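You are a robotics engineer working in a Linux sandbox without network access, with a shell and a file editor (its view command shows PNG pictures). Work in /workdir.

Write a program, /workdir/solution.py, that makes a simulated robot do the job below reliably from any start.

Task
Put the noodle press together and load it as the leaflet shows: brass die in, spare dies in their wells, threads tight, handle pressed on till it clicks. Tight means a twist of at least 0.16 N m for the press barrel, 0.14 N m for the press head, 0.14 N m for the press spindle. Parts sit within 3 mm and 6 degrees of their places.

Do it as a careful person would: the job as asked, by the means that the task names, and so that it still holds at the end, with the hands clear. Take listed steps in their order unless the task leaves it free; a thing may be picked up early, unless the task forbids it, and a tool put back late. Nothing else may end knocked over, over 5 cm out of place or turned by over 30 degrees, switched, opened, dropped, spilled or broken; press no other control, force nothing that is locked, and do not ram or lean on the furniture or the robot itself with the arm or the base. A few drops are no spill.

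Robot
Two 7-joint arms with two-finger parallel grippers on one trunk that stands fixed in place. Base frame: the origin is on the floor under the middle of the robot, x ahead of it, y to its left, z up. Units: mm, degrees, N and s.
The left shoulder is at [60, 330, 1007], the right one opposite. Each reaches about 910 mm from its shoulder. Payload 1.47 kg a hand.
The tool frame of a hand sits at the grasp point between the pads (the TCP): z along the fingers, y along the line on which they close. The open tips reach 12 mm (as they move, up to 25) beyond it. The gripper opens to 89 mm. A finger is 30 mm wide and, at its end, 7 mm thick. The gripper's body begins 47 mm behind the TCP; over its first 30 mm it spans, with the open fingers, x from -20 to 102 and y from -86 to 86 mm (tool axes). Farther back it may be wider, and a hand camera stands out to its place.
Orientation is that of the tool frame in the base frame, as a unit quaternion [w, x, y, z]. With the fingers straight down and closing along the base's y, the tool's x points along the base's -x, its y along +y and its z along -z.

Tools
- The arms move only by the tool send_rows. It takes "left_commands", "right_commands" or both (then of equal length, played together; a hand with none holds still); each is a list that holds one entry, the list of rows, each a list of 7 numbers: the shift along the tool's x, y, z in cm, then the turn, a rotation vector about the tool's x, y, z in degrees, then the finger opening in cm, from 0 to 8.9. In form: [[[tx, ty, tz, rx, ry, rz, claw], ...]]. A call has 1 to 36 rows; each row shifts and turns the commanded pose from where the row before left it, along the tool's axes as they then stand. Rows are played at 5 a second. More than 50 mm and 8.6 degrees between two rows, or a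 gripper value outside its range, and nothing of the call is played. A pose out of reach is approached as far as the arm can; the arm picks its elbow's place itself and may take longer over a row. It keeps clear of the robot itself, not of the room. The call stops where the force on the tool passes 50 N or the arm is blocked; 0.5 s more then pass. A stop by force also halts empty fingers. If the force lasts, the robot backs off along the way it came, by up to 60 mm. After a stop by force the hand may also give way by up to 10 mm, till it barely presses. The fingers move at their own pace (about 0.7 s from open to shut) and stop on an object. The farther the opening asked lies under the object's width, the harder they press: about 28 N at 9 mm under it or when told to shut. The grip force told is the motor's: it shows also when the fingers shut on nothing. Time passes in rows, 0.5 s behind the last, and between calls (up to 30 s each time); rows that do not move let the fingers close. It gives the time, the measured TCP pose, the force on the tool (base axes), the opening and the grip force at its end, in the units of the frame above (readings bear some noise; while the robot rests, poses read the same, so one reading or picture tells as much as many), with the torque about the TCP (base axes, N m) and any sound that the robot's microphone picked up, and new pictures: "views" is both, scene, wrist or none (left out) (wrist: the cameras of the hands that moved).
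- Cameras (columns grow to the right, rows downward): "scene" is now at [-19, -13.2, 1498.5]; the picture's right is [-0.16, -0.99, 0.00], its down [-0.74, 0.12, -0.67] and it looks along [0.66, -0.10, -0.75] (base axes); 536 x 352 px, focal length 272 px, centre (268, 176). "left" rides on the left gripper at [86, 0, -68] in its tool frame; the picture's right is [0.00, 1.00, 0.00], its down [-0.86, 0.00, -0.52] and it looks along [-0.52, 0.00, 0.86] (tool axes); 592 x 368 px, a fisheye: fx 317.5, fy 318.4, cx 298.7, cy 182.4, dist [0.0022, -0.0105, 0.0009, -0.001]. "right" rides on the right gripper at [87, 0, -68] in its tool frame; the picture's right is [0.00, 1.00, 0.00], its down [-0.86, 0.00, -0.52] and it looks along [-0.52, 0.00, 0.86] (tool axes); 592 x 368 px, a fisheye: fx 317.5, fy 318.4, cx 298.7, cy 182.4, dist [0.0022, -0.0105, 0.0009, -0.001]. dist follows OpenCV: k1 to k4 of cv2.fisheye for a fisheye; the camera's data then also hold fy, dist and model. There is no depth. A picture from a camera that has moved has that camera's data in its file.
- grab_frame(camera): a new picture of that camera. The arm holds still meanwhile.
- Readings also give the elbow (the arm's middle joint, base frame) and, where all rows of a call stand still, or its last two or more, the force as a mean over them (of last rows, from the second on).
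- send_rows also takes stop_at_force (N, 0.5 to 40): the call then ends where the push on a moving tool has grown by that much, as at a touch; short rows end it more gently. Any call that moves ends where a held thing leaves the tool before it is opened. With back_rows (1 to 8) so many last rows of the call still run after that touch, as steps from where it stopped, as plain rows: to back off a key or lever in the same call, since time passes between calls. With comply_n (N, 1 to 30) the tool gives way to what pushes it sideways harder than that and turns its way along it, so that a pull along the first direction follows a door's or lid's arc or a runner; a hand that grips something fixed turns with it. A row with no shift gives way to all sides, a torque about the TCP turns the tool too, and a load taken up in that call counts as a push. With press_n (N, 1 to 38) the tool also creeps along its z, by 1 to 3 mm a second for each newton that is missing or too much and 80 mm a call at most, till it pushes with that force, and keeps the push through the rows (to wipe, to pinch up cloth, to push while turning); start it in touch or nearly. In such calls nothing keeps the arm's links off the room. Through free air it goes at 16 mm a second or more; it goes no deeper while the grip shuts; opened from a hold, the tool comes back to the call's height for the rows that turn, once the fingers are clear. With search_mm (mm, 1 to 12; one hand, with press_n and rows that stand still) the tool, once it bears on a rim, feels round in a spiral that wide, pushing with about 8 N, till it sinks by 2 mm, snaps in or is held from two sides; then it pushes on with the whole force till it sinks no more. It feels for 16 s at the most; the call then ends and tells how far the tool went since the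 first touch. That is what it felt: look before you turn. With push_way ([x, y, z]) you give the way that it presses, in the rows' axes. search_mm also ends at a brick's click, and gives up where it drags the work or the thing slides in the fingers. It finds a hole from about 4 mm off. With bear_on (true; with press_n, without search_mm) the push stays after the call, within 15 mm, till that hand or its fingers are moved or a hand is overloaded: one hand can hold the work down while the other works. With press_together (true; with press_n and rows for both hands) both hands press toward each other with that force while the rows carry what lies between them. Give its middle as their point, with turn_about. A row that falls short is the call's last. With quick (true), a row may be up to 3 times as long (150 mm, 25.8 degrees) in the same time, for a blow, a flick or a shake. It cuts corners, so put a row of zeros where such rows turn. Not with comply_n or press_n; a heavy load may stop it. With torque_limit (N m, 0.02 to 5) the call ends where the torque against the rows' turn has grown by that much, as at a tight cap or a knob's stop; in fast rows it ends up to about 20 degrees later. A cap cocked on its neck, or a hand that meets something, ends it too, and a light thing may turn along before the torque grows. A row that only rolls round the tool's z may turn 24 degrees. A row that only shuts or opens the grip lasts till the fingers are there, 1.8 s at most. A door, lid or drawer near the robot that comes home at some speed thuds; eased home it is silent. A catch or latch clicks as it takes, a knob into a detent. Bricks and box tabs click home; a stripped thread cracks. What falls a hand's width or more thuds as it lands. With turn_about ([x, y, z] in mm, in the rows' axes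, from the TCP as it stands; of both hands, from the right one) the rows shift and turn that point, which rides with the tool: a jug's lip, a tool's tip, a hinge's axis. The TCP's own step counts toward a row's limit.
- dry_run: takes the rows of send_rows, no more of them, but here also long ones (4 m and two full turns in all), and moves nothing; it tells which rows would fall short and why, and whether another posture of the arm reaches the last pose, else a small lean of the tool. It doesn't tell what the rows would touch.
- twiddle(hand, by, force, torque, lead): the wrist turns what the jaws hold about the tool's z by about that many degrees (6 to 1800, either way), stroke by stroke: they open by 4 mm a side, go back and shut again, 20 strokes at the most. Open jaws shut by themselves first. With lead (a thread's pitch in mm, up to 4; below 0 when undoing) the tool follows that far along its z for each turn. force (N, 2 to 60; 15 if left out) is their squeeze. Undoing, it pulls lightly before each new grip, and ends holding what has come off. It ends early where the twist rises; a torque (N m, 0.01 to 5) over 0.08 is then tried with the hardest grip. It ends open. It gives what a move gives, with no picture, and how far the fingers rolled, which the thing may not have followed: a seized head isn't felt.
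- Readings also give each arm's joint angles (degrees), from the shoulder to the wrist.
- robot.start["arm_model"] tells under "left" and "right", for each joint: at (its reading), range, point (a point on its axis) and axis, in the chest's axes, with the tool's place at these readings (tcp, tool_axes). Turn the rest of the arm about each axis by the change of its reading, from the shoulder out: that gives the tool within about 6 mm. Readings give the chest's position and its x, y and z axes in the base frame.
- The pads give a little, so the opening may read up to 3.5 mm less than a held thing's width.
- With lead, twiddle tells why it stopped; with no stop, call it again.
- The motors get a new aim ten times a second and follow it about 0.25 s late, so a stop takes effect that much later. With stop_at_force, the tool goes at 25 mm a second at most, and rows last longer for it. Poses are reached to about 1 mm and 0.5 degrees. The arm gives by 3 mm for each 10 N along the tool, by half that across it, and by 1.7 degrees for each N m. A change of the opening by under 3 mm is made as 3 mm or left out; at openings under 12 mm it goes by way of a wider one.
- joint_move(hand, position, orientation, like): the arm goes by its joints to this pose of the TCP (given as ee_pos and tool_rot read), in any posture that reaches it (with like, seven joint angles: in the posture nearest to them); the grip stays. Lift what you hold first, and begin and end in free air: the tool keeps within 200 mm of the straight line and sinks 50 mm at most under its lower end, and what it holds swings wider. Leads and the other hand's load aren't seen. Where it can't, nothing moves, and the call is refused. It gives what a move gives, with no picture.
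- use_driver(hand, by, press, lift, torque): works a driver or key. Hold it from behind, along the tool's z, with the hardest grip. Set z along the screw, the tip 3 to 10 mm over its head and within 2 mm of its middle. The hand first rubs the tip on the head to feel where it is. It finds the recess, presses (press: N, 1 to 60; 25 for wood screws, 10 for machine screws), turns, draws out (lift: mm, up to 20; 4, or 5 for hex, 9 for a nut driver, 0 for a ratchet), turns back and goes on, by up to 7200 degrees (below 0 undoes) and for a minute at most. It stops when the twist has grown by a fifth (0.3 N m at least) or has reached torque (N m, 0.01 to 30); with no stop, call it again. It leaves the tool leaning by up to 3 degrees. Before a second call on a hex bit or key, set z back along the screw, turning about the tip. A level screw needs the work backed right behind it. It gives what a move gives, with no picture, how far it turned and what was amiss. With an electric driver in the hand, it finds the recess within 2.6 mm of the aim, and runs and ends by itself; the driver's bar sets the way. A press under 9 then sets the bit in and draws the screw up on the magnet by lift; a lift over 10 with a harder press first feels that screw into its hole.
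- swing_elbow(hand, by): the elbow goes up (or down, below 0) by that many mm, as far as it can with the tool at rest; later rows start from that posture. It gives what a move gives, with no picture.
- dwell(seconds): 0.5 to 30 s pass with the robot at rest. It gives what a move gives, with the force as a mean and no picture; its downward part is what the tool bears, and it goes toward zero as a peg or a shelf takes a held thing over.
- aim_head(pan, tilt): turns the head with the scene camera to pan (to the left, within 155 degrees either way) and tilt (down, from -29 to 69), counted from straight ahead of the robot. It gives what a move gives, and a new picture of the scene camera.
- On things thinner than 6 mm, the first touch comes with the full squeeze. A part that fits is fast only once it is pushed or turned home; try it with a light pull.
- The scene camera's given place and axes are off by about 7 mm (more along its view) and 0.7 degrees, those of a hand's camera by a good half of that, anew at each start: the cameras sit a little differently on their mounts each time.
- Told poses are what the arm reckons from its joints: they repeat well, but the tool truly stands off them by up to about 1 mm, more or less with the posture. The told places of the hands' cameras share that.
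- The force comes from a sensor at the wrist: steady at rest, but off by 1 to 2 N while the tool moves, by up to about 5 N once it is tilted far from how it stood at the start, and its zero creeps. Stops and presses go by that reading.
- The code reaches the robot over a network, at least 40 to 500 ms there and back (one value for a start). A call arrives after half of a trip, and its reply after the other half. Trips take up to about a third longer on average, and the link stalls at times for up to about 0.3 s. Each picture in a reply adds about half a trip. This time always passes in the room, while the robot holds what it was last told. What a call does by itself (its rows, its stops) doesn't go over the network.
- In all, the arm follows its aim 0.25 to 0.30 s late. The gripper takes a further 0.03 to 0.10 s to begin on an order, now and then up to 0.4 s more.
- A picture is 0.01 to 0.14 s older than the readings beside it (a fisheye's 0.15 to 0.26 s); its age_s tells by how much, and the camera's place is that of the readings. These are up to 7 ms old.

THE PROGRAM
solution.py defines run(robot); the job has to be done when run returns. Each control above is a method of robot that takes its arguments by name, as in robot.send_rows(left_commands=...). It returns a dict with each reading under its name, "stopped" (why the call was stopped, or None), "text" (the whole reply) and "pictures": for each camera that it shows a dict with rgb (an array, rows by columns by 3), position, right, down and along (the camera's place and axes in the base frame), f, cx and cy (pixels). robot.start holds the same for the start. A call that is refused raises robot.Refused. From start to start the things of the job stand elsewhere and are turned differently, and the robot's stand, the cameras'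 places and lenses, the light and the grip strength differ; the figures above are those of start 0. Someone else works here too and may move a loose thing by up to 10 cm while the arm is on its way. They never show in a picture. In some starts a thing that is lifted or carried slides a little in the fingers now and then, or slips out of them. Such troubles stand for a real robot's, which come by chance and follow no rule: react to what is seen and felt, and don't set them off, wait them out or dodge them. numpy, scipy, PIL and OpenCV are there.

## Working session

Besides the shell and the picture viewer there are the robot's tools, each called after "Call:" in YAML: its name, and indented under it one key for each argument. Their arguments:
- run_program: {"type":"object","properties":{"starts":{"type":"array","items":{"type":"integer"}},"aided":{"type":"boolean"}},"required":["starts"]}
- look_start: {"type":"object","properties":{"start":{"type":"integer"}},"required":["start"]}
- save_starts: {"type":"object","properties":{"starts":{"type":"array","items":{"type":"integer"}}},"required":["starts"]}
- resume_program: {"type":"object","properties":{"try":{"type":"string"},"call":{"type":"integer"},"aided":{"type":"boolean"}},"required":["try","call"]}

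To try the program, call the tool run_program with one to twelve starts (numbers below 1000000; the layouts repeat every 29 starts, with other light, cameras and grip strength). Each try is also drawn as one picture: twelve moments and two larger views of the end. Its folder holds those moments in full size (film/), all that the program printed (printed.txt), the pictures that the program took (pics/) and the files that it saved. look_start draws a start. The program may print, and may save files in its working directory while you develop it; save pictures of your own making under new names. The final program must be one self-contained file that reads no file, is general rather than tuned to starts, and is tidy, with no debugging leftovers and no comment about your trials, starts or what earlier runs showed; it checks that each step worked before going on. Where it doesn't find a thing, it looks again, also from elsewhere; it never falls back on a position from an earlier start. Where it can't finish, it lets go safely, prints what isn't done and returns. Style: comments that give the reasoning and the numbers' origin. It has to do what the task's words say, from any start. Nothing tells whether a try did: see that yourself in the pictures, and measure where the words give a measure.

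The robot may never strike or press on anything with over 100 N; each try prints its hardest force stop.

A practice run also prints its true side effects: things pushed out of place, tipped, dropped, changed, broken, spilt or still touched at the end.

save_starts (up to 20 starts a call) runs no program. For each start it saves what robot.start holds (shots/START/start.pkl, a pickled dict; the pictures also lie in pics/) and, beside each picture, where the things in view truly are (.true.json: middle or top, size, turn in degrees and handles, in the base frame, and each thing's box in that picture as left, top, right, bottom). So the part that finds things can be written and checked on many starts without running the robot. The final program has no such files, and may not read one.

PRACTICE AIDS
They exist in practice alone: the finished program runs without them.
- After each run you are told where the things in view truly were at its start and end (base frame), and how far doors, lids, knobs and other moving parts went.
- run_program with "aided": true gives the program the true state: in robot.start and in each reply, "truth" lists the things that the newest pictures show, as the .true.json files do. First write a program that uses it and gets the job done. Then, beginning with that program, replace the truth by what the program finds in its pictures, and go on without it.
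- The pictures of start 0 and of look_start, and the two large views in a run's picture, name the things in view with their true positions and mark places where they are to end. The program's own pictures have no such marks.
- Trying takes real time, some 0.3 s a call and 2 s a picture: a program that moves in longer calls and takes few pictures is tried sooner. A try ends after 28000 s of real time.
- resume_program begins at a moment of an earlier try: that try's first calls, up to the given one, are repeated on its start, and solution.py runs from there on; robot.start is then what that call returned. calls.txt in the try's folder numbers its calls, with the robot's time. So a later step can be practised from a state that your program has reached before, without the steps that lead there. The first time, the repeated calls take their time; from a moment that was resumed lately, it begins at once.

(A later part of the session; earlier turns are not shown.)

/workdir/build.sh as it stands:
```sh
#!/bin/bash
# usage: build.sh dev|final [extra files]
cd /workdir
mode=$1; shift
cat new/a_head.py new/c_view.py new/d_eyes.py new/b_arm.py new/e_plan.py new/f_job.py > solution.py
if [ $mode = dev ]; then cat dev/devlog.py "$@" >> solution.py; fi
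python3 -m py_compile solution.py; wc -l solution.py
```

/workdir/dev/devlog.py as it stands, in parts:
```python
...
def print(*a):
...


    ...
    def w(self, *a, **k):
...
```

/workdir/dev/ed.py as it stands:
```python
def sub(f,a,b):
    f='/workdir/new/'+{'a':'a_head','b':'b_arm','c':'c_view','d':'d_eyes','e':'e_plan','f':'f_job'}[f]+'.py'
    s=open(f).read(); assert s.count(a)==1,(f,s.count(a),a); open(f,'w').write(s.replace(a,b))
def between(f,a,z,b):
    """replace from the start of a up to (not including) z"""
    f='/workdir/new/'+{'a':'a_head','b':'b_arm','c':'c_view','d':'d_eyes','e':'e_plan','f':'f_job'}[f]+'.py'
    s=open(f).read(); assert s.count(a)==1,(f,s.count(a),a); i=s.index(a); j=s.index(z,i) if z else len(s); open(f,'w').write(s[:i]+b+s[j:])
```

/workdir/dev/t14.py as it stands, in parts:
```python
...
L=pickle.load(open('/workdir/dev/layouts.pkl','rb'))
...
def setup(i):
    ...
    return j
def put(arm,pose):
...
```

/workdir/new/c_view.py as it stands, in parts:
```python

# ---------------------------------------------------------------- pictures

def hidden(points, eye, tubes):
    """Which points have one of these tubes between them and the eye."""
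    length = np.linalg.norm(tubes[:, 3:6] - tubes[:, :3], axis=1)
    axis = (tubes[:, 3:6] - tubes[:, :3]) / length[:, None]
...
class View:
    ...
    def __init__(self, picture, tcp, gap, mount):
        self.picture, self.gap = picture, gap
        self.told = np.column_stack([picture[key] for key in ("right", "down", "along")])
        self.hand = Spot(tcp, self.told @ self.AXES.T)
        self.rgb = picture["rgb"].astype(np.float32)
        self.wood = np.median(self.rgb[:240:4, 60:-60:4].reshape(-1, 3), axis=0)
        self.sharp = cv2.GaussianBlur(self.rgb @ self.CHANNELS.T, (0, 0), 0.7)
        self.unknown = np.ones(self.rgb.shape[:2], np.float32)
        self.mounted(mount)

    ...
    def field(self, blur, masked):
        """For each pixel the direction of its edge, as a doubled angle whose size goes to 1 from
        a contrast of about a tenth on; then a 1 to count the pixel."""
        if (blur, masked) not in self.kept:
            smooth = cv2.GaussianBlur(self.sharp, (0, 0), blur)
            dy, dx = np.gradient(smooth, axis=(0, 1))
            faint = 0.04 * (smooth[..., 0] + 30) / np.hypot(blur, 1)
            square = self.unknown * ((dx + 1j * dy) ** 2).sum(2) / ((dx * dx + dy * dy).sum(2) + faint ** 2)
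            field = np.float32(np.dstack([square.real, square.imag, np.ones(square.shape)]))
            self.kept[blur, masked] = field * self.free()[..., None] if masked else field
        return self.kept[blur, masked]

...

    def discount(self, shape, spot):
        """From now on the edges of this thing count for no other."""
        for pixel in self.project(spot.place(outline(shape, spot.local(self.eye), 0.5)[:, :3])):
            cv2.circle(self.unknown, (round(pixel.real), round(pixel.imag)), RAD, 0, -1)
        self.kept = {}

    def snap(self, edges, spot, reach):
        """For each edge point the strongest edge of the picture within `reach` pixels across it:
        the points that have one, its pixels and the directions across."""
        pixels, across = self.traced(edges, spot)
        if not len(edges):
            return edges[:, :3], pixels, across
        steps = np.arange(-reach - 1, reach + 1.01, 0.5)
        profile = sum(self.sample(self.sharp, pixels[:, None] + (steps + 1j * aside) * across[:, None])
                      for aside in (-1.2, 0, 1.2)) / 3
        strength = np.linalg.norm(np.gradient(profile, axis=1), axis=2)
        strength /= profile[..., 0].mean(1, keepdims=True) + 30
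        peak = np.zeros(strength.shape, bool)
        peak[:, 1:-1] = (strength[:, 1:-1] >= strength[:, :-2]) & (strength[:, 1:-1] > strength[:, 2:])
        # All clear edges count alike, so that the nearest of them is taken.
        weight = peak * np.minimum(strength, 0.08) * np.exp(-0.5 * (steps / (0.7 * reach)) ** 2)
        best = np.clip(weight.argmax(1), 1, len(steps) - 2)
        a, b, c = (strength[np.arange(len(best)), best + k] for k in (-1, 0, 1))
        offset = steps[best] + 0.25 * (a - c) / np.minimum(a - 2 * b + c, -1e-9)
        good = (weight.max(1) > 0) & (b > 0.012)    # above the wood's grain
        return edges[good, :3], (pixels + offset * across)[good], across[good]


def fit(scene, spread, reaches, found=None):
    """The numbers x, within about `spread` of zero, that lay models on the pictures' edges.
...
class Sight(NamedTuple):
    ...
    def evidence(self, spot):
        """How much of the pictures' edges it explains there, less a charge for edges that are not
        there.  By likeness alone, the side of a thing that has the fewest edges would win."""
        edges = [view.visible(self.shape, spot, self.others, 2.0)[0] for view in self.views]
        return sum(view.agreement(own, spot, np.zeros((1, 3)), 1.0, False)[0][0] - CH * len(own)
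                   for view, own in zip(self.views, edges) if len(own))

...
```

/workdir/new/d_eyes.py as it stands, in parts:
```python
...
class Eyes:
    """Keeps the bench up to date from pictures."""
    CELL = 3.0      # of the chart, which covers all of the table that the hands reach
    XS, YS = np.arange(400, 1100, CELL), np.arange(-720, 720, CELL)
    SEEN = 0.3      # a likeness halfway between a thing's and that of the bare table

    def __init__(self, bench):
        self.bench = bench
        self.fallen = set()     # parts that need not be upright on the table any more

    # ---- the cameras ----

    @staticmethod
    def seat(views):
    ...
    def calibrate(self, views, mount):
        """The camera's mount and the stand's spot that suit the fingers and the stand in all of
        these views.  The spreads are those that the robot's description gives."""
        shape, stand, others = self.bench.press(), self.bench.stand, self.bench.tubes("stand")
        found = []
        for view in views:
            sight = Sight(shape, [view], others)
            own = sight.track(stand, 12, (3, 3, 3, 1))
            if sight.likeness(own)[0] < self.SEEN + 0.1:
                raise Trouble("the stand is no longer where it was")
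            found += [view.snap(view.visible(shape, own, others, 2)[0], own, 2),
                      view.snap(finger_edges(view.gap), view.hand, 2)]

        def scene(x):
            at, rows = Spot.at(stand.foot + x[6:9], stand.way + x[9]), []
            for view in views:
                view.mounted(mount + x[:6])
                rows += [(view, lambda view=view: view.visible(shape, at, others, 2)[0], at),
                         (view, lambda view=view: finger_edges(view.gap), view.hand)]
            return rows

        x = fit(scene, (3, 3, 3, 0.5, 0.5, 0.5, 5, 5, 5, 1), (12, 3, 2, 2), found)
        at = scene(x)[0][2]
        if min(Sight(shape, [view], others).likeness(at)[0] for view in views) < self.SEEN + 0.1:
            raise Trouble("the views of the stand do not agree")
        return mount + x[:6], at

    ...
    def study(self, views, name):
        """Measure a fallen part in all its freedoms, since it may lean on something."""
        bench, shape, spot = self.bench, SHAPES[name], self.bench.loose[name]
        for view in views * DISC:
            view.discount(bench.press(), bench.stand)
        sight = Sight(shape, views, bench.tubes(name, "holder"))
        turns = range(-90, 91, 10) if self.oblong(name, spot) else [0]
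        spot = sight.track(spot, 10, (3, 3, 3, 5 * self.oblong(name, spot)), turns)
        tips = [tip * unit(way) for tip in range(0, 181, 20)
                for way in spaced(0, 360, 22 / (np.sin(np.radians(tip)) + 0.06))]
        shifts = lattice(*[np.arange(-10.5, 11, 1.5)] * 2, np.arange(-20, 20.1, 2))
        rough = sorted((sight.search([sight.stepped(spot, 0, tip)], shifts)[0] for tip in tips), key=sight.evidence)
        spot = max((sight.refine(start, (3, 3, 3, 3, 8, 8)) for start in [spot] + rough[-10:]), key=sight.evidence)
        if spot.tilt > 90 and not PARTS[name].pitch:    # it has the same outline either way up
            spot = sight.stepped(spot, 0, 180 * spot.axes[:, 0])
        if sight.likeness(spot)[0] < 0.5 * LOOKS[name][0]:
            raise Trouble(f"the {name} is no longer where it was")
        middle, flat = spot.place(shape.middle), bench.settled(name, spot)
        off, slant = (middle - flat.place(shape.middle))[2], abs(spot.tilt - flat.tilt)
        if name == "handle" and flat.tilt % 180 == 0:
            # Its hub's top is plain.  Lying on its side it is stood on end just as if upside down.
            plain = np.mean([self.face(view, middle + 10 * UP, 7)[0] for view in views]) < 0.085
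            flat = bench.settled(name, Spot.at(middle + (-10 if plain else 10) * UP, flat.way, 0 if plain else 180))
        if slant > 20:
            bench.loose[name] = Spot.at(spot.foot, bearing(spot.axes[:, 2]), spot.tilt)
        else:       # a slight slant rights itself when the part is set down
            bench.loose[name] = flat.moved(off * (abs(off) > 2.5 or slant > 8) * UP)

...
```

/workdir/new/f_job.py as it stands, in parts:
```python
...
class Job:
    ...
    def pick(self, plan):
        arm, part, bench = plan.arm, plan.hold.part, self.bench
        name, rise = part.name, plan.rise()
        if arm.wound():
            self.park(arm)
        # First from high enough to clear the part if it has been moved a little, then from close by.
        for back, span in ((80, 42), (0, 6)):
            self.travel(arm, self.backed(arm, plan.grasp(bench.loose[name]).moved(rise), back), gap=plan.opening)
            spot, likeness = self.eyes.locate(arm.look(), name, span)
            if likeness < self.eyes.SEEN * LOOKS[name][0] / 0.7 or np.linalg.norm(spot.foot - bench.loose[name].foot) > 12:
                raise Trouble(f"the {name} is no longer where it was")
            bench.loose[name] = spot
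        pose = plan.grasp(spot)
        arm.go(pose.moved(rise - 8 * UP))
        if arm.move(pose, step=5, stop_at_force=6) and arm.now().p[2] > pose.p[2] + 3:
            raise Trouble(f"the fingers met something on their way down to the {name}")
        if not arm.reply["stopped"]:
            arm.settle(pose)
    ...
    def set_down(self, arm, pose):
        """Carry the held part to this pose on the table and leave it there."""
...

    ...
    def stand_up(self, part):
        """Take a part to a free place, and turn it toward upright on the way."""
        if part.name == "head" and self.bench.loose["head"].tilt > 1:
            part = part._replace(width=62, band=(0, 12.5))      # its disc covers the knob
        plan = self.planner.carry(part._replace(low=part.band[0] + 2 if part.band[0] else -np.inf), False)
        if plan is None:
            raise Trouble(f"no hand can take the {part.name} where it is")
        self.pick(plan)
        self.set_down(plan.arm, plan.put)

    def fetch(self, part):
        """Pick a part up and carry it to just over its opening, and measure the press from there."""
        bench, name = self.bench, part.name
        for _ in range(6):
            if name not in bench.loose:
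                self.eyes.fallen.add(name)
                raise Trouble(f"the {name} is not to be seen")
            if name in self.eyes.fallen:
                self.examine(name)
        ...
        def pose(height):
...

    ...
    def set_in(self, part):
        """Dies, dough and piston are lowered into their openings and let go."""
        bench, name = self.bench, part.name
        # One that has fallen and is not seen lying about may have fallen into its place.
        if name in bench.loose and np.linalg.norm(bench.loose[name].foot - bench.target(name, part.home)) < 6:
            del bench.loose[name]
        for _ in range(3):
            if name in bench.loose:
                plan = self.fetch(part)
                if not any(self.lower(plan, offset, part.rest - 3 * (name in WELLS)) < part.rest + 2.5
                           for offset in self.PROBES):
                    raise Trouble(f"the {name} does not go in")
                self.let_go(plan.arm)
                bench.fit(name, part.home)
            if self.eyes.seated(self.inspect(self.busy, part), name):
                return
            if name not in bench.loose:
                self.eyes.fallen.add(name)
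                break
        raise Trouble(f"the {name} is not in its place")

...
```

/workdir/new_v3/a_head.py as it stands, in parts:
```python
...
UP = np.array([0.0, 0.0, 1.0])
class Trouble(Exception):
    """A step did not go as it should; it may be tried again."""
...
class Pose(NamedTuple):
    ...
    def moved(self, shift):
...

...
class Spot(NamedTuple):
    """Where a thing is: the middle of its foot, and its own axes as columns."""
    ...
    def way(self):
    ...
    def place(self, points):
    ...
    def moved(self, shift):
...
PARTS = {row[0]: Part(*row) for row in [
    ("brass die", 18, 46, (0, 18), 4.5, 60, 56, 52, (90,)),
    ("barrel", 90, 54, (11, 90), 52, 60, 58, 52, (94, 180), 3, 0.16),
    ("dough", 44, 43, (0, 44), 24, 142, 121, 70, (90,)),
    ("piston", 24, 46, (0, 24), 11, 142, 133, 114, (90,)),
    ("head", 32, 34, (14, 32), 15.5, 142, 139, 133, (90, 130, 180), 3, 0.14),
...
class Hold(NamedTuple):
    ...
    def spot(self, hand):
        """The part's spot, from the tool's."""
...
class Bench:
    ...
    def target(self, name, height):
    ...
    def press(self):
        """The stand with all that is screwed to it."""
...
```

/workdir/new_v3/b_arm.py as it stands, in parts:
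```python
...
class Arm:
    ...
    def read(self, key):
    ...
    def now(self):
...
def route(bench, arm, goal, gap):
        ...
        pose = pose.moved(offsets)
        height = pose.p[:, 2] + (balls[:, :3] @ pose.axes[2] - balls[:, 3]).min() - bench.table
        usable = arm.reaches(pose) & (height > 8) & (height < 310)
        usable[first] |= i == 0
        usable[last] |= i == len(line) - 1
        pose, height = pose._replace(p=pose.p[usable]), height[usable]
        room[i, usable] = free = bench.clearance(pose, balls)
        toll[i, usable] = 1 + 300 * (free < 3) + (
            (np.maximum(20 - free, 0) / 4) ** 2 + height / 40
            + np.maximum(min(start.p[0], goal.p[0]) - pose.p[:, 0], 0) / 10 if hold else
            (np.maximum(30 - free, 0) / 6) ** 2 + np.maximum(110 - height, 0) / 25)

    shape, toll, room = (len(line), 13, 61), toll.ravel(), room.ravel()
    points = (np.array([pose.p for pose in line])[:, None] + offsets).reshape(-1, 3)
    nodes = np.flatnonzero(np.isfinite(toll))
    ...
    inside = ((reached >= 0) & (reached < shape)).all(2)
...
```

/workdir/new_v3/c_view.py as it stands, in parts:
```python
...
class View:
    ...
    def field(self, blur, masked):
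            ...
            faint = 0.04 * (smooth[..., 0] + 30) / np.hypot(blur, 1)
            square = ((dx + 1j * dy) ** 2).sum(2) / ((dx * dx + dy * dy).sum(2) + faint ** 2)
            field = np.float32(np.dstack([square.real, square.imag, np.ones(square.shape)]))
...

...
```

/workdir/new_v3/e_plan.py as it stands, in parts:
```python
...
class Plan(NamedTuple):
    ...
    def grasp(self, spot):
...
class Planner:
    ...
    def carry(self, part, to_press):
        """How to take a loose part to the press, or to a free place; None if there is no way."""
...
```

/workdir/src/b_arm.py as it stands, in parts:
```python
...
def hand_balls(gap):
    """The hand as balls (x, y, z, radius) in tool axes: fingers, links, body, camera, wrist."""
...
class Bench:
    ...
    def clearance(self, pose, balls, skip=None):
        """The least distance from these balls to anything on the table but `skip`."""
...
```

```bash
cd /workdir; python3 - <<'EOF'
exec(open('dev/ed.py').read())
sub('c',"        self.unknown = np.ones(self.rgb.shape[:2], np.float32)\n","")
sub('c',"square = self.unknown * ((dx","square = ((dx")
between('c',"    def discount(self","    def snap(self","")
sub('c',"""less a charge for edges that are not
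        there.  By likeness alone, the side of a thing that has the fewest edges would win.\"\"\"""",
"""less what bare wood would give for as
        many.  By likeness alone, the side of a thing that has the fewest edges would win.\"\"\"""")
sub('c',"- CH * len(own)","- SEEN * len(own)")
sub('d',"""        for view in views * DISC:
            view.discount(bench.press(), bench.stand)
""","")
sub('d',"    SEEN = 0.3      # a likeness halfway between a thing's and that of the bare table\n","")
sub('c',"# ---------------------------------------------------------------- pictures\n","# ---------------------------------------------------------------- pictures\n\nSEEN = 0.3      # a likeness halfway between a thing's and that of the bare table\n\n")
sub('c',"""less what bare wood would give for as
        many.  By likeness alone, the side of a thing that has the fewest edges would win.\"\"\"""",
"""counting what is likelier than not
        to be its own.  By likeness alone, the side of a thing that has the fewest edges would win.\"\"\"""")
EOF
sed -i 's/self\.eyes\.SEEN/SEEN/g; s/self\.SEEN/SEEN/g' new/*.py; grep -n "SEEN" dev/*.py | head; cat dev/devlog.py; cat dev/x2.py; cat dev/t19.py
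```

```text
# ======== development logging (not part of the final program) ========
import pickle, sys, time, os
LOG = open("log.txt", "w", buffering=1)
np.set_printoptions(suppress=True, precision=1, linewidth=250, floatmode="fixed")
LONG = {"stand": "noodle press stand", "barrel": "press barrel", "dough": "dough roll", "piston": "press piston",
        "head": "press head", "spindle": "press spindle", "handle": "press handle"}
SHORT = {v: k for k, v in LONG.items()}
TRUE, COUNT, JOB, T0 = {}, [0], [], time.time()
_print = print


def print(*a):
    _print(*a); _print("!!", *a, file=LOG)


def log(*a): _print(*a, file=LOG)


def caller():
    f, out, name = sys._getframe(2), [], ""
    while f:
        if isinstance(f.f_locals.get("self"), Job) and f.f_code.co_name not in ("attempt", "work", "run", "w"):
            out.append(f.f_code.co_name)
            if not name: name = f.f_locals["part"].name if isinstance(f.f_locals.get("part"), Part) else f.f_locals.get("name", "") if f.f_code.co_name == "examine" else ""
        f = f.f_back
    return [o for o in out if o[0] != "<"], name


def err(name, spot):
    t = TRUE.get(name)
    if not t: return ""
    h = 60 if name == "stand" else PARTS[name].height
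    e = spot.place(h / 2 * UP) - t["centre"]
    return f"err{e}" + (f" tilt {spot.tilt:.0f}/{t['tilt']} way {spot.way:.0f}/{t['yaw']}" if t["tilt"] > 2 or spot.tilt > 2 or name == "handle" else "")


def _look(self):
    r = self.robot.grab_frame(camera=self.side)
    pic = r["pictures"][self.side]
    truth = {SHORT.get(t["name"], t["name"]): t for t in r.get("truth", [])}
    who, name = caller()
    for n, t in truth.items():
        if n in TRUE and n != name and np.linalg.norm(np.subtract(t["centre"], TRUE[n]["centre"])) > 4:
            log("   TRUTH MOVED", n, TRUE[n]["centre"], t["centre"], t["tilt"])
    TRUE.update(truth)
    COUNT[0] += 1
    f = f"v{COUNT[0]:03d}_{self.side[0]}_{who[0]}_{name.replace(' ', '_')}"
    cv2.imwrite(f + ".png", pic["rgb"][..., ::-1])
    b = JOB[0].bench
    hold = self.hold and (self.hold.part.name, *self.hold[1:])
    pickle.dump(dict(pic={k: v for k, v in pic.items() if k != "rgb"}, truth=truth, known=dict(TRUE), side=self.side, tag=who[0] + " " + name,
                     tcp=tuple(self.hand()), gap=float(self.read("finger_gap")), hold=hold, mount=self.mount, table=b.table,
                     stand=b.stand and tuple(b.stand), leaflet=b.leaflet and tuple(b.leaflet), loose={k: tuple(v) for k, v in b.loose.items()},
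                     fitted={k: tuple(v) for k, v in b.fitted.items()}, fallen=set(JOB[0].eyes.fallen), twists=dict(JOB[0].twists),
                     mounts=[a.mount for a in JOB[0].arms], tables=dict(JOB[0].tables), calls=CALLS[0]), open(f + ".pkl", "wb"))
    LAST[0] = f
    return View(pic, self.hand().foot, float(self.read("finger_gap")), np.zeros(6) if self.mount is None else self.mount)


LAST, CALLS = [""], [0]
Arm.look = _look


def after(cls, name, tell):
    old = getattr(cls, name)

    def w(self, *a, **k):
        t = time.time()
        out = old(self, *a, **k)
        s = tell(self, out, *a, **k)
        if s: log(s + (f" [{time.time() - t:.0f}s]" if time.time() - t > 3 and cls is not Arm else ""))
        return out
    setattr(cls, name, w)


def _play(self, out, poses, gap=None, rest=0, **o):
    who, name = caller()
    r, now = self.reply, self.now()
    if who[0] == "travel" and not out: return
    s = (f" {'<'.join(who[:2])} t{r['t']:.0f} {self.side[0]} n{len(poses)} h{now.heading:.0f} l{now.lean:.0f} d{self.hand().foot - self.aim.foot} F{self.force()} "
         f"Tz{self.read('torque')[2]:.2f} g{self.read('finger_gap')}/{self.read('finger_force'):.0f}")
    if self.hold is not None: s += f" foot{JOB[0].foot_height(self):.1f}"
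    return s + f" {(out or '')[out.find(':') + 1 if out else 0:][:50]} {r.get('heard') or ''}"


after(Arm, "play", _play)
_like = Sight.likeness
LK = [0]


def _lk(self, spot):
    out = _like(self, spot); LK[0] = out[0]; return out


Sight.likeness = _lk
after(Eyes, "locate", lambda s, o, v, n, sp: f"* {LAST[0]} locate lk{o[1]:.2f} {err(n, o[0])}")
after(Eyes, "refit", lambda s, o, v, h=None: f"* {LAST[0]} refit lk{LK[0]:.2f} {err('stand', s.bench.stand)}")
after(Eyes, "slide", lambda s, o, v, h: f"* {LAST[0]} slide lk{LK[0]:.2f} by{o.foot - h.foot} {err(h.part.name, o.spot(v.hand))}")
after(Eyes, "seated", lambda s, o, v, n: f"* {LAST[0]} seated {o} lk{LK[0]:.2f} true {TRUE.get(n, {}).get('centre')} {TRUE.get(n, {}).get('tilt')} stand {TRUE.get('stand', {}).get('centre')}")
after(Eyes, "calibrate", lambda s, o, v, m: f"* calibrate n{len(v)} mount{o[0]} {err('stand', o[1])} z{o[1].foot[2]:.1f}")
after(Eyes, "survey", lambda s, o, v: f"* {LAST[0]} survey stand {s.bench.stand.foot} {err('stand', s.bench.stand)} leaflet {s.bench.leaflet and s.bench.leaflet.foot}\n" + "\n".join(
    f"     {n} {p.foot} t{p.tilt:.0f} {err(n, p)}" for n, p in s.bench.loose.items()))
_plan = lambda s, o, p, *a: f"* plan {p.name} " + (f"{o.arm.side} lean{o.hold.lean:.0f} tilt{o.tilt} take{o.take} foot{o.hold.foot} put{o.put.p} h{o.put.heading:.0f} l{o.put.lean:.0f} sw{o.sweep}" if o else "NONE") + f" real{time.time() - T0:.0f}"
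after(Planner, "carry", _plan)
after(Planner, "in_place", _plan)
after(Job, "tighten", lambda s, o, *a: f"* tighten zero {a[2]:.2f} {a[3]} {s.twists.get(a[3], 0):.3f}")
_init = Job.__init__


def _job_init(self, robot):
    JOB.append(self)
    TRUE.update({SHORT.get(t["name"], t["name"]): t for t in robot.start.get("truth", [])})
    _init(self, robot)


Job.__init__ = _job_init
after(Eyes, "study", lambda s, o, v, n: f"* {LAST[0]} study n{len(v)} lk{LK[0]:.2f} {s.bench.loose[n].foot} {err(n, s.bench.loose[n])}")

# ======== fault injection (practice only): lets a carried part go at a random row ========
_RNG = [None]
_DROPS = {}
P_DROP = 0.45
_travel = Job.travel


def _travel_drop(self, arm, goal, gap=None):
    if _RNG[0] is None:
        _RNG[0] = np.random.default_rng(int(abs(self.robot.start["left_ee_pos"][0]) * 1000))
    rng = _RNG[0]
    who = caller()[0]
    if arm.hold is None or _DROPS.get(arm.hold.part.name, 0) >= 1 or "fetch" not in who or "stand_up" in who:
        return _travel(self, arm, goal, gap)
    name = arm.hold.part.name
    _DROPS[name] = 1
    if rng.random() > P_DROP:
        return _travel(self, arm, goal, gap)
    ways = route(self.bench, arm, goal, arm.gap)
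    k = int(rng.integers(1, len(ways) + 1))
    hold, shut = arm.hold, arm.gap
    poses, before = [], arm.aimed()
    for b in ways[:k + 1]:
        rows = max(np.linalg.norm(b.p - before.p) / 45, np.hypot(b.heading - before.heading, b.lean - before.lean) / 8)
        poses += [before.toward(b, s) for s in spaced(0, 1, 1 / max(rows, 1))]
        before = b
    rows, (p, axes) = [], arm.aim
    for i, pose in enumerate(poses):
        shift, turn = np.round(axes.T @ (pose.p - p), 1), np.round(rotvec(axes.T @ pose.axes), 2)
        rows.append([*(shift / 10).tolist(), *turn.tolist(), float(shut if i < len(poses) - 1 else hold.part.width + 6) / 10])
        p, axes = p + axes @ shift, axes @ turned(turn)
    rows += [[0.0] * 6 + [float(hold.part.width + 6) / 10]] * 3 + [[0.0] * 6 + [float(shut) / 10]] * 3
    for first in range(0, len(rows), 36):
        arm.take(self.robot.send_rows(**{f"{arm.side}_commands": [rows[first:first + 36]]}))
    arm.sync()
    log(f"## INJECT {name} at {k}/{len(ways)} foot {hold.spot(arm.hand()).foot} rel {self.bench.stand.local(hold.spot(arm.hand()).foot)} {arm.reply.get('heard') or ''}")
    arm.check_hold()
    return _travel(self, arm, goal, gap)


Job.travel = _travel_drop
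# study on saved examine views
exec(open('/workdir/dev/lib.py').read())
import re; CH,RAD,DISC=eval(os.environ["P"])
_s=Bench.settled; RAW=[]
def settled(self,name,spot): RAW.append(spot); return _s(self,name,spot)
Bench.settled=settled
for run in sys.argv[1:]:
  for logf in sorted(glob.glob(f'/workdir/runs/{run}*/log.txt')):
    d = os.path.dirname(logf); last=None
    for l in open(logf):
        m = re.match(r'\* v(\d+)_\w_regard_(\w+) study n(\d)', l)
        if not m: continue
        k, name, n = int(m[1]), m[2].replace('_', ' '), int(m[3])
        S = [state(glob.glob(f'{d}/v{i:03d}*.pkl')[0]) for i in range(k - n + 1, k + 1)]
        b = S[0][1]; t = S[-1][0].d['known'][name]; t0 = time.time()
        if t['centre']==last: continue
        last=t["centre"]; RAW.clear()
        if os.environ.get("HARD") and t["tilt"] in (0,180) and name not in ("head",) and not (name=="barrel" and t["tilt"]) : continue
        try:
            e=Eyes(b); V=[s[0] for s in S]; e.study(V, name); s = b.loose[name]; r=RAW[0]
            err=s.place(PARTS[name].height / 2 * UP) - t['centre']
            tt=t['tilt'] if PARTS[name].pitch else min(t['tilt'],180-t['tilt'])
            sight=Sight(SHAPES[name],V,b.tubes(name,'holder'))
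            flag='<<<' if np.abs(err).max()>2.6 or abs(s.tilt-tt)>6 else ''
            print(d[-11:], k, name, n, 'err', err.round(0), f'tilt {s.tilt:.0f} raw {r.tilt:.0f}/{t["tilt"]} rate {e.rate(name,sight,r):.2f} lk {sight.likeness(r)[0]:.2f} {time.time() - t0:.0f}s',flag,flush=True)
        except Trouble as e: print(d[-11:], k, name, e)
```

```bash
cd /workdir; python3 - <<'EOF'
exec(open('dev/ed.py').read())
between('f',"        plan = self.planner.carry(part._replace(low=part.band[0]","    def fetch(self",
'''        # As deep a hold as there is room for; in an opening, the rim is in the fingers' way.
        for low in (part.band[0] + 2 if part.band[0] else -np.inf, part.low, part.low + 5):
            plan = self.planner.carry(part._replace(low=low), False)
            if plan is not None:
                self.pick(plan)
                return self.set_down(plan.arm, plan.put)
        raise Trouble(f"no hand can take the {part.name} where it is")

''')
sub('f','''        # One that has fallen and is not seen lying about may have fallen into its place.
        if name in bench.loose and np.linalg.norm(bench.loose[name].foot - bench.target(name, part.home)) < 6:
            del bench.loose[name]
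''','''        # A part may have fallen into its place.  The brass die is taken out again even so: its socket
        # is just deep enough to hold it askew.
        if (name in bench.loose and name != "brass die"
                and np.linalg.norm(bench.loose[name].foot - bench.target(name, part.home)) < 6):
            del bench.loose[name]
''')
sub('b',"height / 40","height / 15")
EOF
sed -i 's/import re; CH,RAD,DISC=eval(os.environ\["P"\])/import re/' dev/t19.py; ./build.sh dev dev/x2.py; cat dev/t14.py; cat dev/sum.py; cat dev/lib.py
```

```text
1887 solution.py
from lib import *
L=pickle.load(open('/workdir/dev/layouts.pkl','rb'))
LONG = {"stand": "noodle press stand", "barrel": "press barrel", "dough": "dough roll", "piston": "press piston","head": "press head", "spindle": "press spindle", "handle": "press handle"}
class R: pass
def setup(i):
    r=R(); r.start=pickle.load(open(f'/workdir/shots/{i}/start.pkl','rb')); j=Job(r); b=j.bench; K=L[i]
    b.stand=true_spot(K[LONG['stand']],'stand'); b.loose={n:true_spot(K[LONG.get(n,n)],n) for n in PARTS}; b.loose['holder']=b.loose['spindle']
    b.leaflet=Spot.at((max(K[LONG['handle']]['centre'][0]+45,K[LONG['head']]['centre'][0]+45,b.stand.foot[0]+130),-80,735),0)
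    return j
def put(arm,pose):
    q=Rotation.from_matrix(pose.axes).as_quat(); arm.reply=dict(arm.reply); arm.reply[arm.side+'_ee_pos']=pose.p; arm.reply[arm.side+'_tool_rot']=[q[3],*q[:3]]; arm.sync()
if __name__=='__main__':
  for i in range(int(sys.argv[1]),29,2):
    j=setup(i); b=j.bench; out=[]; tp=tr=0; worst=99
    for a in j.arms: put(a,j.home(a))
    def go(arm,pose,gap):
        global tr,worst
        t0=time.time()
        try:
            ways=route(b,arm,pose,gap)
            balls=np.vstack([hand_balls(arm.hold.part.width), arm.hold.balls()]) if arm.hold else hand_balls(gap)
            worst=min([worst]+[b.clearance(w,balls)[0] for w in ways[1:-1]])
        except Trouble as e: out.append('ROUTE!')
        tr+=time.time()-t0; put(arm,pose); arm.gap=gap
    for n,part in PARTS.items():
        t0=time.time(); p=j.planner.carry(part,True); tp+=time.time()-t0
        if p is None: out.append(n+' FAIL'); b.fit(n,part.home); continue
        arm=p.arm; g=p.grasp(b.loose[n]); s=f"{n[:3]} {arm.side[0]}{p.hold.lean:+d} {g.heading-arm.radial(g.p):+.0f} {p.sweep or round(p.put.heading-arm.radial(p.put.p))}"+(f" o{p.opening:.0f}" if n=='handle' else '')
        go(arm,j.backed(arm,g.moved(p.rise()),80),p.opening); go(arm,g.moved(p.rise()),p.opening)
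        del b.loose[n]; arm.hold=p.hold; put(arm,g.moved((11+17*(n=="spindle"))*UP))
        go(arm,p.hold.pose(b.target(n,part.rim+14),p.put.heading),0)
        arm.hold=None; b.fit(n,part.home,p.put.heading-60); put(arm,p.put.moved(p.rise())); arm.gap=part.width+12
        if part.pitch:
            q=j.planner.in_place(part,arm); s+=f">{q.arm.side[0]}{q.hold.lean}/{q.sweep}"
        go(arm,j.home(arm),60); out.append(s)
    print(i,'|'.join(out),f'{tp:.0f}s {tr:.0f}s room {worst:.0f}')
import sys,re,collections,glob,numpy as np
D=collections.defaultdict(list)
for f in sum([sorted(glob.glob(f'/workdir/runs/{a}*/log.txt')) for a in sys.argv[1:]],[]):
    L=open(f).read().split('\n'); r=f.split('/')[-2]
    print(r,[re.sub(r' \[.*','',l[15:]) for l in L if l.startswith('* tighten')],'snaps',sum('snap' in l for l in L),'lowers',sum(l.startswith(' lower') and 'force' in l for l in L), [l.split()[-1] for l in L if re.search('crack|thud',l)])
    for l in L:
        m=re.match(r'\* (v\d+)_\w_(\S+) (\w+) lk(\S+) .*?err\[(.*?)\]',l)
        if m and float(m[4])>.12: D[m[3],m[2]].append([float(m[4]),*map(float,m[5].split()),r[9:]+'/'+m[1]])
for k in sorted(D):
    n=[d[-1] for d in D[k]]; a=np.array([d[:-1] for d in D[k]]); xy=np.hypot(a[:,1],a[:,2])
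    if a[:,0].min()<.42 or xy.max()>2 or np.abs(a[:,3]).max()>2: print(*k,len(a),'lk min %.2f'%a[:,0].min(),n[a[:,0].argmin()],'xy max %.1f'%xy.max(),n[xy.argmax()],'z %.1f'%np.abs(a[:,3]).max(),n[np.abs(a[:,3]).argmax()])
import pickle, glob, time, sys, os
for f in os.environ.get('MODS','a_head c_view d_eyes b_arm e_plan f_job').split(): exec(compile(open(f'/workdir/new/{f}.py').read(), f, 'exec'))
np.set_printoptions(suppress=True, precision=2, linewidth=200)
NONE = np.zeros((0, 8))
def load(f, mount=np.zeros(6)):
    d = pickle.load(open(f, 'rb')); pic = dict(d['pic']); pic['rgb'] = cv2.imread(f[:-3] + 'png')[..., ::-1]
    v = View(pic, d['tcp'][0], d['gap'], mount); v.d = d; v.f = f
    return v
def views(run, pat, mounts=None):
    return [load(f, mounts[f.split('/')[-1][5]] if mounts else np.zeros(6)) for f in sorted(glob.glob(f'/workdir/runs/{run}/v*{pat}.pkl'))]
def draw(v, items, sc=2, crop=None, text=''):
    im = cv2.resize(np.ascontiguousarray(v.picture['rgb'][..., ::-1]), None, fx=sc, fy=sc, interpolation=cv2.INTER_CUBIC)
    allp=[]
    for name, spot, *others in items:
        e = finger_edges(v.gap)[::3] if isinstance(name,str) and name=='fingers' else v.visible(SHAPES[name] if isinstance(name,str) else name, spot, others[0] if others else NONE, 3)[0]
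        for u in v.traced(e, spot)[0]:
            cv2.circle(im, (int(round((u.real + .5) * sc - .5)), int(round((u.imag + .5) * sc - .5))), 1, (255, 255, 0), -1); allp.append(u)
    if crop:
        c=np.mean(allp)*sc if allp else 300+200j; im=cv2.copyMakeBorder(im,crop,crop,crop,crop,0); im=im[int(c.imag)+crop//2:int(c.imag)+crop//2+crop,int(c.real)+crop//2:int(c.real)+crop//2+crop].copy()
    t=v.f[14:-4].replace('start','')
    for i,s in enumerate([t,text]):
        cv2.putText(im, s, (3, 13+15*i), 0, .42, (0, 0, 0), 3); cv2.putText(im, s, (3, 13+15*i), 0, .42, (0, 255, 255), 1)
    return im
def sheet(ims, cols, out='/tmp/m.png'):
    ims=list(ims)
    while len(ims) % cols: ims.append(0 * ims[0])
    cv2.imwrite(out, np.vstack([np.hstack(ims[i:i + cols]) for i in range(0, len(ims), cols)]))
def true_spot(t, name):
    h = 60 if name == 'stand' else PARTS[name].height
    return Spot.at(np.array(t['centre']) - h / 2 * UP, t['yaw'] + (90 if name == 'stand' else 0))
RUNS=[f'028_start{i}' for i in range(100,112)]
def state(f):
    """(view, bench, hold) as they were when this picture was taken"""
    f = glob.glob('/workdir/runs/' + f + '*.pkl')[0] if not f.endswith('.pkl') else f
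    d = pickle.load(open(f, 'rb')); v = load(f, d['mount'] if d['mount'] is not None else np.zeros(6))
    b = Bench(); b.table = d['table']; b.stand = d['stand'] and Spot(*d['stand']); b.leaflet = d['leaflet'] and Spot(*d['leaflet'])
    b.loose = {k: Spot(*s) for k, s in d['loose'].items()}; b.fitted = {k: Spot(*s) for k, s in d['fitted'].items()}
    return v, b, d['hold'] and Hold(PARTS[d['hold'][0]], *d['hold'][1:])
```

```bash
cd /workdir/dev; export OMP_NUM_THREADS=1 OPENBLAS_NUM_THREADS=1; (python3 t14.py 0 > /tmp/t14_0.txt 2>&1 &) ; python3 t14.py 1 > /tmp/t14_1.txt 2>&1; sleep 20; cat /tmp/t14_0.txt /tmp/t14_1.txt | cut -c1-260
```

```text
0 bra l+19 +1 0|bar l+25 +2 80>l28/100|dou r+10 +1 0|pis r+10 +0 0|hea l+28 -3 80>l28/80|spi r+16 +3 80>r22/120|han r+22 +69 110 o46|bla l-19 +133 128|sil r-19 -114 -115 2s 3s room 9
2 bra l+10 -5 0|bar l+16 +3 100>l16/100|dou r+10 +5 0|pis r+10 -1 0|hea l+16 +2 80>l25/120|spi r+10 +3 120>r10/120|han r+10 +78 110 o46|bla l-19 +130 134|sil r-19 -108 -111 2s 3s room 9
4 bra l+10 +1 0|bar l+16 +0 100>l16/100|dou r+10 +3 0|pis r+10 +1 0|hea l+16 +2 80>l25/120|spi r+10 +3 120>r10/120|han r+10 -78 110 o46|bla l-19 +137 132|sil r-19 -114 -113 1s 3s room 8
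6 bra r+10 +3 0|bar l+28 +3 80>l28/80|dou r+13 -4 0|pis r+13 -1 0|hea l+31 -0 80>l31/80|spi r+22 +3 80>r25/100|han r+31 +89 110 o46|bla l-19 +125 125|sil r-19 -115 -118 2s 3s room 9
8 bra l+19 +2 0|bar l+25 -2 80>l25/80|dou r+10 +1 0|pis r+10 +2 0|hea l+28 -5 80>l28/80|spi r+16 +3 100>r16/100|han r+22 +83 110 o46|bla l-19 +124 123|sil r-19 -116 -120 2s 3s room 9
10 bra l+13 +11 0|bar l+16 +4 80>l19/100|dou r+10 -5 0|pis r+10 +4 0|hea l+19 -2 80>l19/80|spi r+16 +3 120>r16/120|han r+16 +59 110 o46|bla l-19 +147 148|sil r-19 -100 -98 2s 3s room 9
12 bra l+10 -4 0|bar l+16 -5 100>l19/120|dou r+10 +5 0|pis r+10 +3 0|hea l+16 -3 80>l19/100|spi r+13 +3 120>r13/120|han r+13 +66 110 o46|bla l-19 +140 138|sil r-19 -112 -108 2s 3s room 9
14 bra l+10 -7 0|bar l+25 +3 120>l16/120|dou r+10 -2 0|pis r+10 +2 0|hea l+16 +4 100>l16/100|spi r+10 +3 120>r10/120|han r+19 -63 110 o73|bla l-19 +115 114|sil r-19 -131 -132 2s 3s room 9
16 bra l+10 +3 0|bar l+13 -3 100>l19/120|dou r+10 -4 0|pis r+10 -2 0|hea l+16 +0 80>l19/100|spi r+16 +3 120>r16/120|han r+19 +56 110 o73|bla l-19 +120 123|sil r-19 -120 -122 2s 3s room 9
18 bra l+10 +4 0|bar l+37 -16 120>l10/120|dou r+10 -2 0|pis r+10 -2 0|hea l+16 -0 120>l16/120|spi r+10 +3 120>r10/120|han r+10 -91 110 o46|bla l-19 +121 120|sil r-19 -128 -126 2s 4s room 11
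20 bra l+13 +4 0|bar l+43 -33 120>l19/100|dou r+10 +3 0|pis r+10 -2 0|hea l+22 -3 80>l25/100|spi r+13 +3 100>r19/120|han r+19 -77 110 o55|bla l-19 +127 131|sil r-19 -108 -113 2s 3s room 9
22 bra l+13 +3 0|bar l+16 +1 80>l16/80|dou r+10 -4 0|pis r+10 +5 0|hea l+22 +2 80>l25/100|spi r+10 +3 120>r10/120|han r+13 -66 110 o46|bla l-19 +129 130|sil r-19 -115 -115 2s 3s room 9
24 bra l+10 -4 0|bar l+25 +5 120>l10/120|dou r+10 -4 0|pis r+10 +3 0|hea l+16 -9 120>l16/120|spi r+10 +3 120>r10/120|han r+10 -87 110 o46|bla l-19 +130 126|sil r-19 -118 -121 2s 3s room 8
26 bra l+19 -5 0|bar l+28 -0 80>l28/80|dou r+13 -2 0|pis r+13 +2 0|hea l+31 -0 80>l31/80|spi r+22 +3 80>r25/100|han r+31 -75 110 o46|bla l-19 +127 131|sil r-19 -112 -112 2s 4s room 9
28 bra l+13 +0 0|bar l+16 -1 80>l19/100|dou r+10 -3 0|pis r+10 +3 0|hea l+28 +1 100>l22/100|spi r+16 +3 120>r16/120|han r+31 +43 110 o82|bla l-19 +127 126|sil r-19 -72 -119 3s 3s room 9
1 bra l+10 +0 0|bar l+37 -17 120>l16/120|dou r+10 +3 0|pis r+10 +4 0|hea l+16 +4 100>l16/100|spi r+10 +3 120>r10/120|han r+13 +70 110 o46|bla l-19 +137 135|sil r-19 -110 -111 2s 3s room 10
3 bra l+10 -1 0|bar l+16 -4 100>l16/100|dou r+10 -7 0|pis r+10 +5 0|hea l+22 -4 100>l19/100|spi r+10 +3 120>r10/120|han r+13 +88 110 o46|bla l-19 +124 121|sil r-19 -127 -124 1s 3s room 9
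5 bra l+16 -4 0|bar l+22 -1 80>l25/100|dou r+10 -4 0|pis r+10 +1 0|hea l+25 -0 80>l25/80|spi r+16 +3 80>r22/120|han r+22 +78 110 o46|bla l-19 +138 135|sil r-19 -113 -109 2s 3s room 9
7 bra l+19 +5 0|bar l+25 +1 80>l25/80|dou r+10 -3 0|pis r+10 -1 0|hea l+28 +2 80>l28/80|spi r+19 +3 80>r22/100|han r+25 -67 110 o46|bla l-19 +144 139|sil r-19 -107 -104 2s 3s room 9
9 bra l+16 -4 0|bar l+22 -5 80>l22/80|dou r+10 +5 0|pis r+10 +4 0|hea l+25 -2 80>l25/80|spi r+16 +3 80>r19/100|han r+25 -74 110 o46|bla l-19 +134 135|sil r-19 -112 -109 2s 3s room 8
11 bra l+10 -1 0|bar l+13 +4 100>l19/120|dou r+10 -2 0|pis r+10 +0 0|hea l+16 -2 80>l22/120|spi r+10 +3 120>r10/120|han r+28 -58 110 o55|bla l-19 +138 138|sil r-19 -113 -108 2s 3s room 10
13 bra l+19 -5 0|bar l+25 +3 80>l28/100|dou r+10 -3 0|pis r+10 +1 0|hea l+28 +3 80>l28/80|spi r+16 +3 100>r16/100|han r+22 +70 110 o46|bla l-19 +130 130|sil r-19 -116 -114 2s 3s room 9
15 bra r+13 +3 0|bar l+25 -1 80>l25/80|dou r+16 +2 0|pis r+16 +5 0|hea l+28 +4 80>l28/80|spi r+25 +3 80>r28/100|han r+34 +74 110 o46|bla l-19 +122 125|sil r-19 -115 -117 2s 3s room 8
17 bra l+10 -3 0|bar l+13 +5 120>l13/120|dou r+10 +0 0|pis r+10 -1 0|hea l+16 +3 100>l19/120|spi r+10 +3 120>r10/120|han r+19 +54 110 o46|bla l-19 +123 118|sil r-19 -128 -128 2s 3s room 10
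19 bra l+10 +1 0|bar l+13 -3 100>l19/120|dou r+10 -2 0|pis r+10 +4 0|hea l+16 -4 80>l22/120|spi r+10 +3 120>r10/120|han r+10 -80 110 o46|bla l-19 +97 102|sil r-19 -140 -145 2s 3s room 9
21 bra r+16 -1 0|bar l+34 -2 80>l34/80|dou r+19 +0 0|pis r+19 -3 0|hea r+22 +4 80>r22/80|spi r+28 +3 80>r31/100|han r+37 -88 110 o46|bla l-19 +136 140|sil r-22 -121 -122 3s 3s room 9
23 bra l+13 +0 0|bar l+19 +5 80>l22/100|dou r+10 +4 0|pis r+10 -3 0|hea l+22 +0 80>l22/80|spi r+16 +3 100>r16/100|han r+19 -80 110 o46|bla l-19 +141 140|sil r-19 -105 -105 2s 3s room 11
25 bra l+13 -2 0|bar l+19 -2 80>l22/100|dou r+10 -2 0|pis r+10 +0 0|hea l+22 -3 80>l25/100|spi r+16 +3 100>r19/120|han r+52 +45 110 o82|bla l-19 +126 123|sil r-19 -118 -122 2s 3s room 10
27 bra l+10 -5 0|bar l+16 -5 100>l16/100|dou r+10 +5 0|pis r+10 -1 0|hea l+28 -4 120>l19/100|spi r+10 +3 120>r10/120|han r+31 +38 110 o73|bla l-19 +145 148|sil r-19 -98 -98 2s 3s room 8
```

```bash
cd /workdir/dev; export OMP_NUM_THREADS=1 OPENBLAS_NUM_THREADS=1; cat > t20.py <<'EOF'
from t14 import *
import re
src=open('/workdir/new/b_arm.py').read()
for rep in [("height / 15","height / 40"),("height / 15","height / 15"),("(np.maximum(20 - free, 0) / 4) ** 2","(np.maximum(22 - free, 0) / 3) ** 2")]:
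  G=dict(globals()); exec(src.replace(*rep),G); rt=G['route']
  S={}
  for i in range(int(sys.argv[1]),29,4):
    j=setup(i); b=j.bench
    for n,part in PARTS.items():
        p=j.planner.carry(part,True); arm=p.arm; g=p.grasp(b.loose[n])
        del b.loose[n]; arm.hold=p.hold; put(arm,g.moved((11+17*(n=="spindle"))*UP))
        ways=rt(b,arm,p.hold.pose(b.target(n,part.rim+16+10*(n=='barrel')),p.put.heading),0)
        balls=np.vstack([hand_balls(part.width), arm.hold.balls()])
        W=[arm.now()]+ways
        c=[b.clearance(w,balls)[0] for w in W]; h=np.array([arm.hold.spot(Spot(w.p,w.axes)).foot[2]-735 for w in W]); L=np.linalg.norm(np.diff([w.p for w in W],axis=0),axis=1)
        S.setdefault(n,[]).append((c[0],min(c[2:-2]),np.median(c),c[-1],(L*(h[1:]+h[:-1])/2).sum()/L.sum(),L.sum()))
        arm.hold=None; b.fit(n,part.home,p.put.heading-60)
  print(rep[1])
  for n,v in S.items(): print('  ',n,np.mean(v,0).round(0),np.min(v,0)[1].round(0))
EOF
python3 t20.py 0
```

```text
height / 40
   brass die [ 37.  21.  26.  16.  53. 203.] 18.0
   barrel [ 35.  18.  26.  11.  53. 353.] 16.0
   dough [ 37.  20.  28.  15.  98. 255.] 18.0
   piston [ 40.  19.  32.  15.  72. 402.] 10.0
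   head [ 31.  18.  26.  14.  96. 285.] 14.0
   spindle [  9.  18.  24.  16.  75. 402.] 17.0
   handle [ 28.  16.  28.  17. 120. 335.] 11.0
   black die [ 40.  18.  31.   9.  22. 193.] 16.0
   silver die [ 38.  17.  27.   9.  23. 182.] 16.0
height / 15
   brass die [ 37.  16.  21.  16.  48. 198.] 14.0
   barrel [ 35.  16.  23.  11.  49. 358.] 15.0
   dough [ 37.  13.  26.  15.  91. 248.] 10.0
   piston [ 40.  10.  29.  15.  59. 423.] 9.0
   head [ 31.  10.  24.  14.  89. 276.] 9.0
   spindle [  9.  18.  23.  16.  64. 430.] 17.0
   handle [ 28.  15.  24.  17. 114. 341.] 9.0
   black die [ 40.  16.  30.   9.  20. 192.] 15.0
   silver die [ 38.  16.  25.   9.  22. 181.] 15.0
(np.maximum(22 - free, 0) / 3) ** 2
   brass die [ 37.  21.  26.  16.  53. 206.] 19.0
   barrel [ 35.  19.  27.  11.  52. 358.] 17.0
   dough [ 37.  20.  27.  15.  96. 258.] 18.0
   piston [ 40.  20.  31.  15.  68. 418.] 19.0
   head [ 31.  21.  27.  14.  95. 290.] 15.0
   spindle [  9.  18.  26.  16.  67. 431.] 17.0
   handle [ 28.  16.  28.  17. 117. 341.] 11.0
   black die [ 40.  24.  34.   9.  25. 199.] 20.0
   silver die [ 38.  24.  31.   9.  27. 188.] 20.0
```

```bash
cd /workdir; python3 - <<'EOF'
exec(open('dev/ed.py').read())
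sub('b',"(np.maximum(20 - free, 0) / 4) ** 2","(np.maximum(22 - free, 0) / 3) ** 2")
EOF
./build.sh dev dev/x2.py
```

```text
1887 solution.py
```

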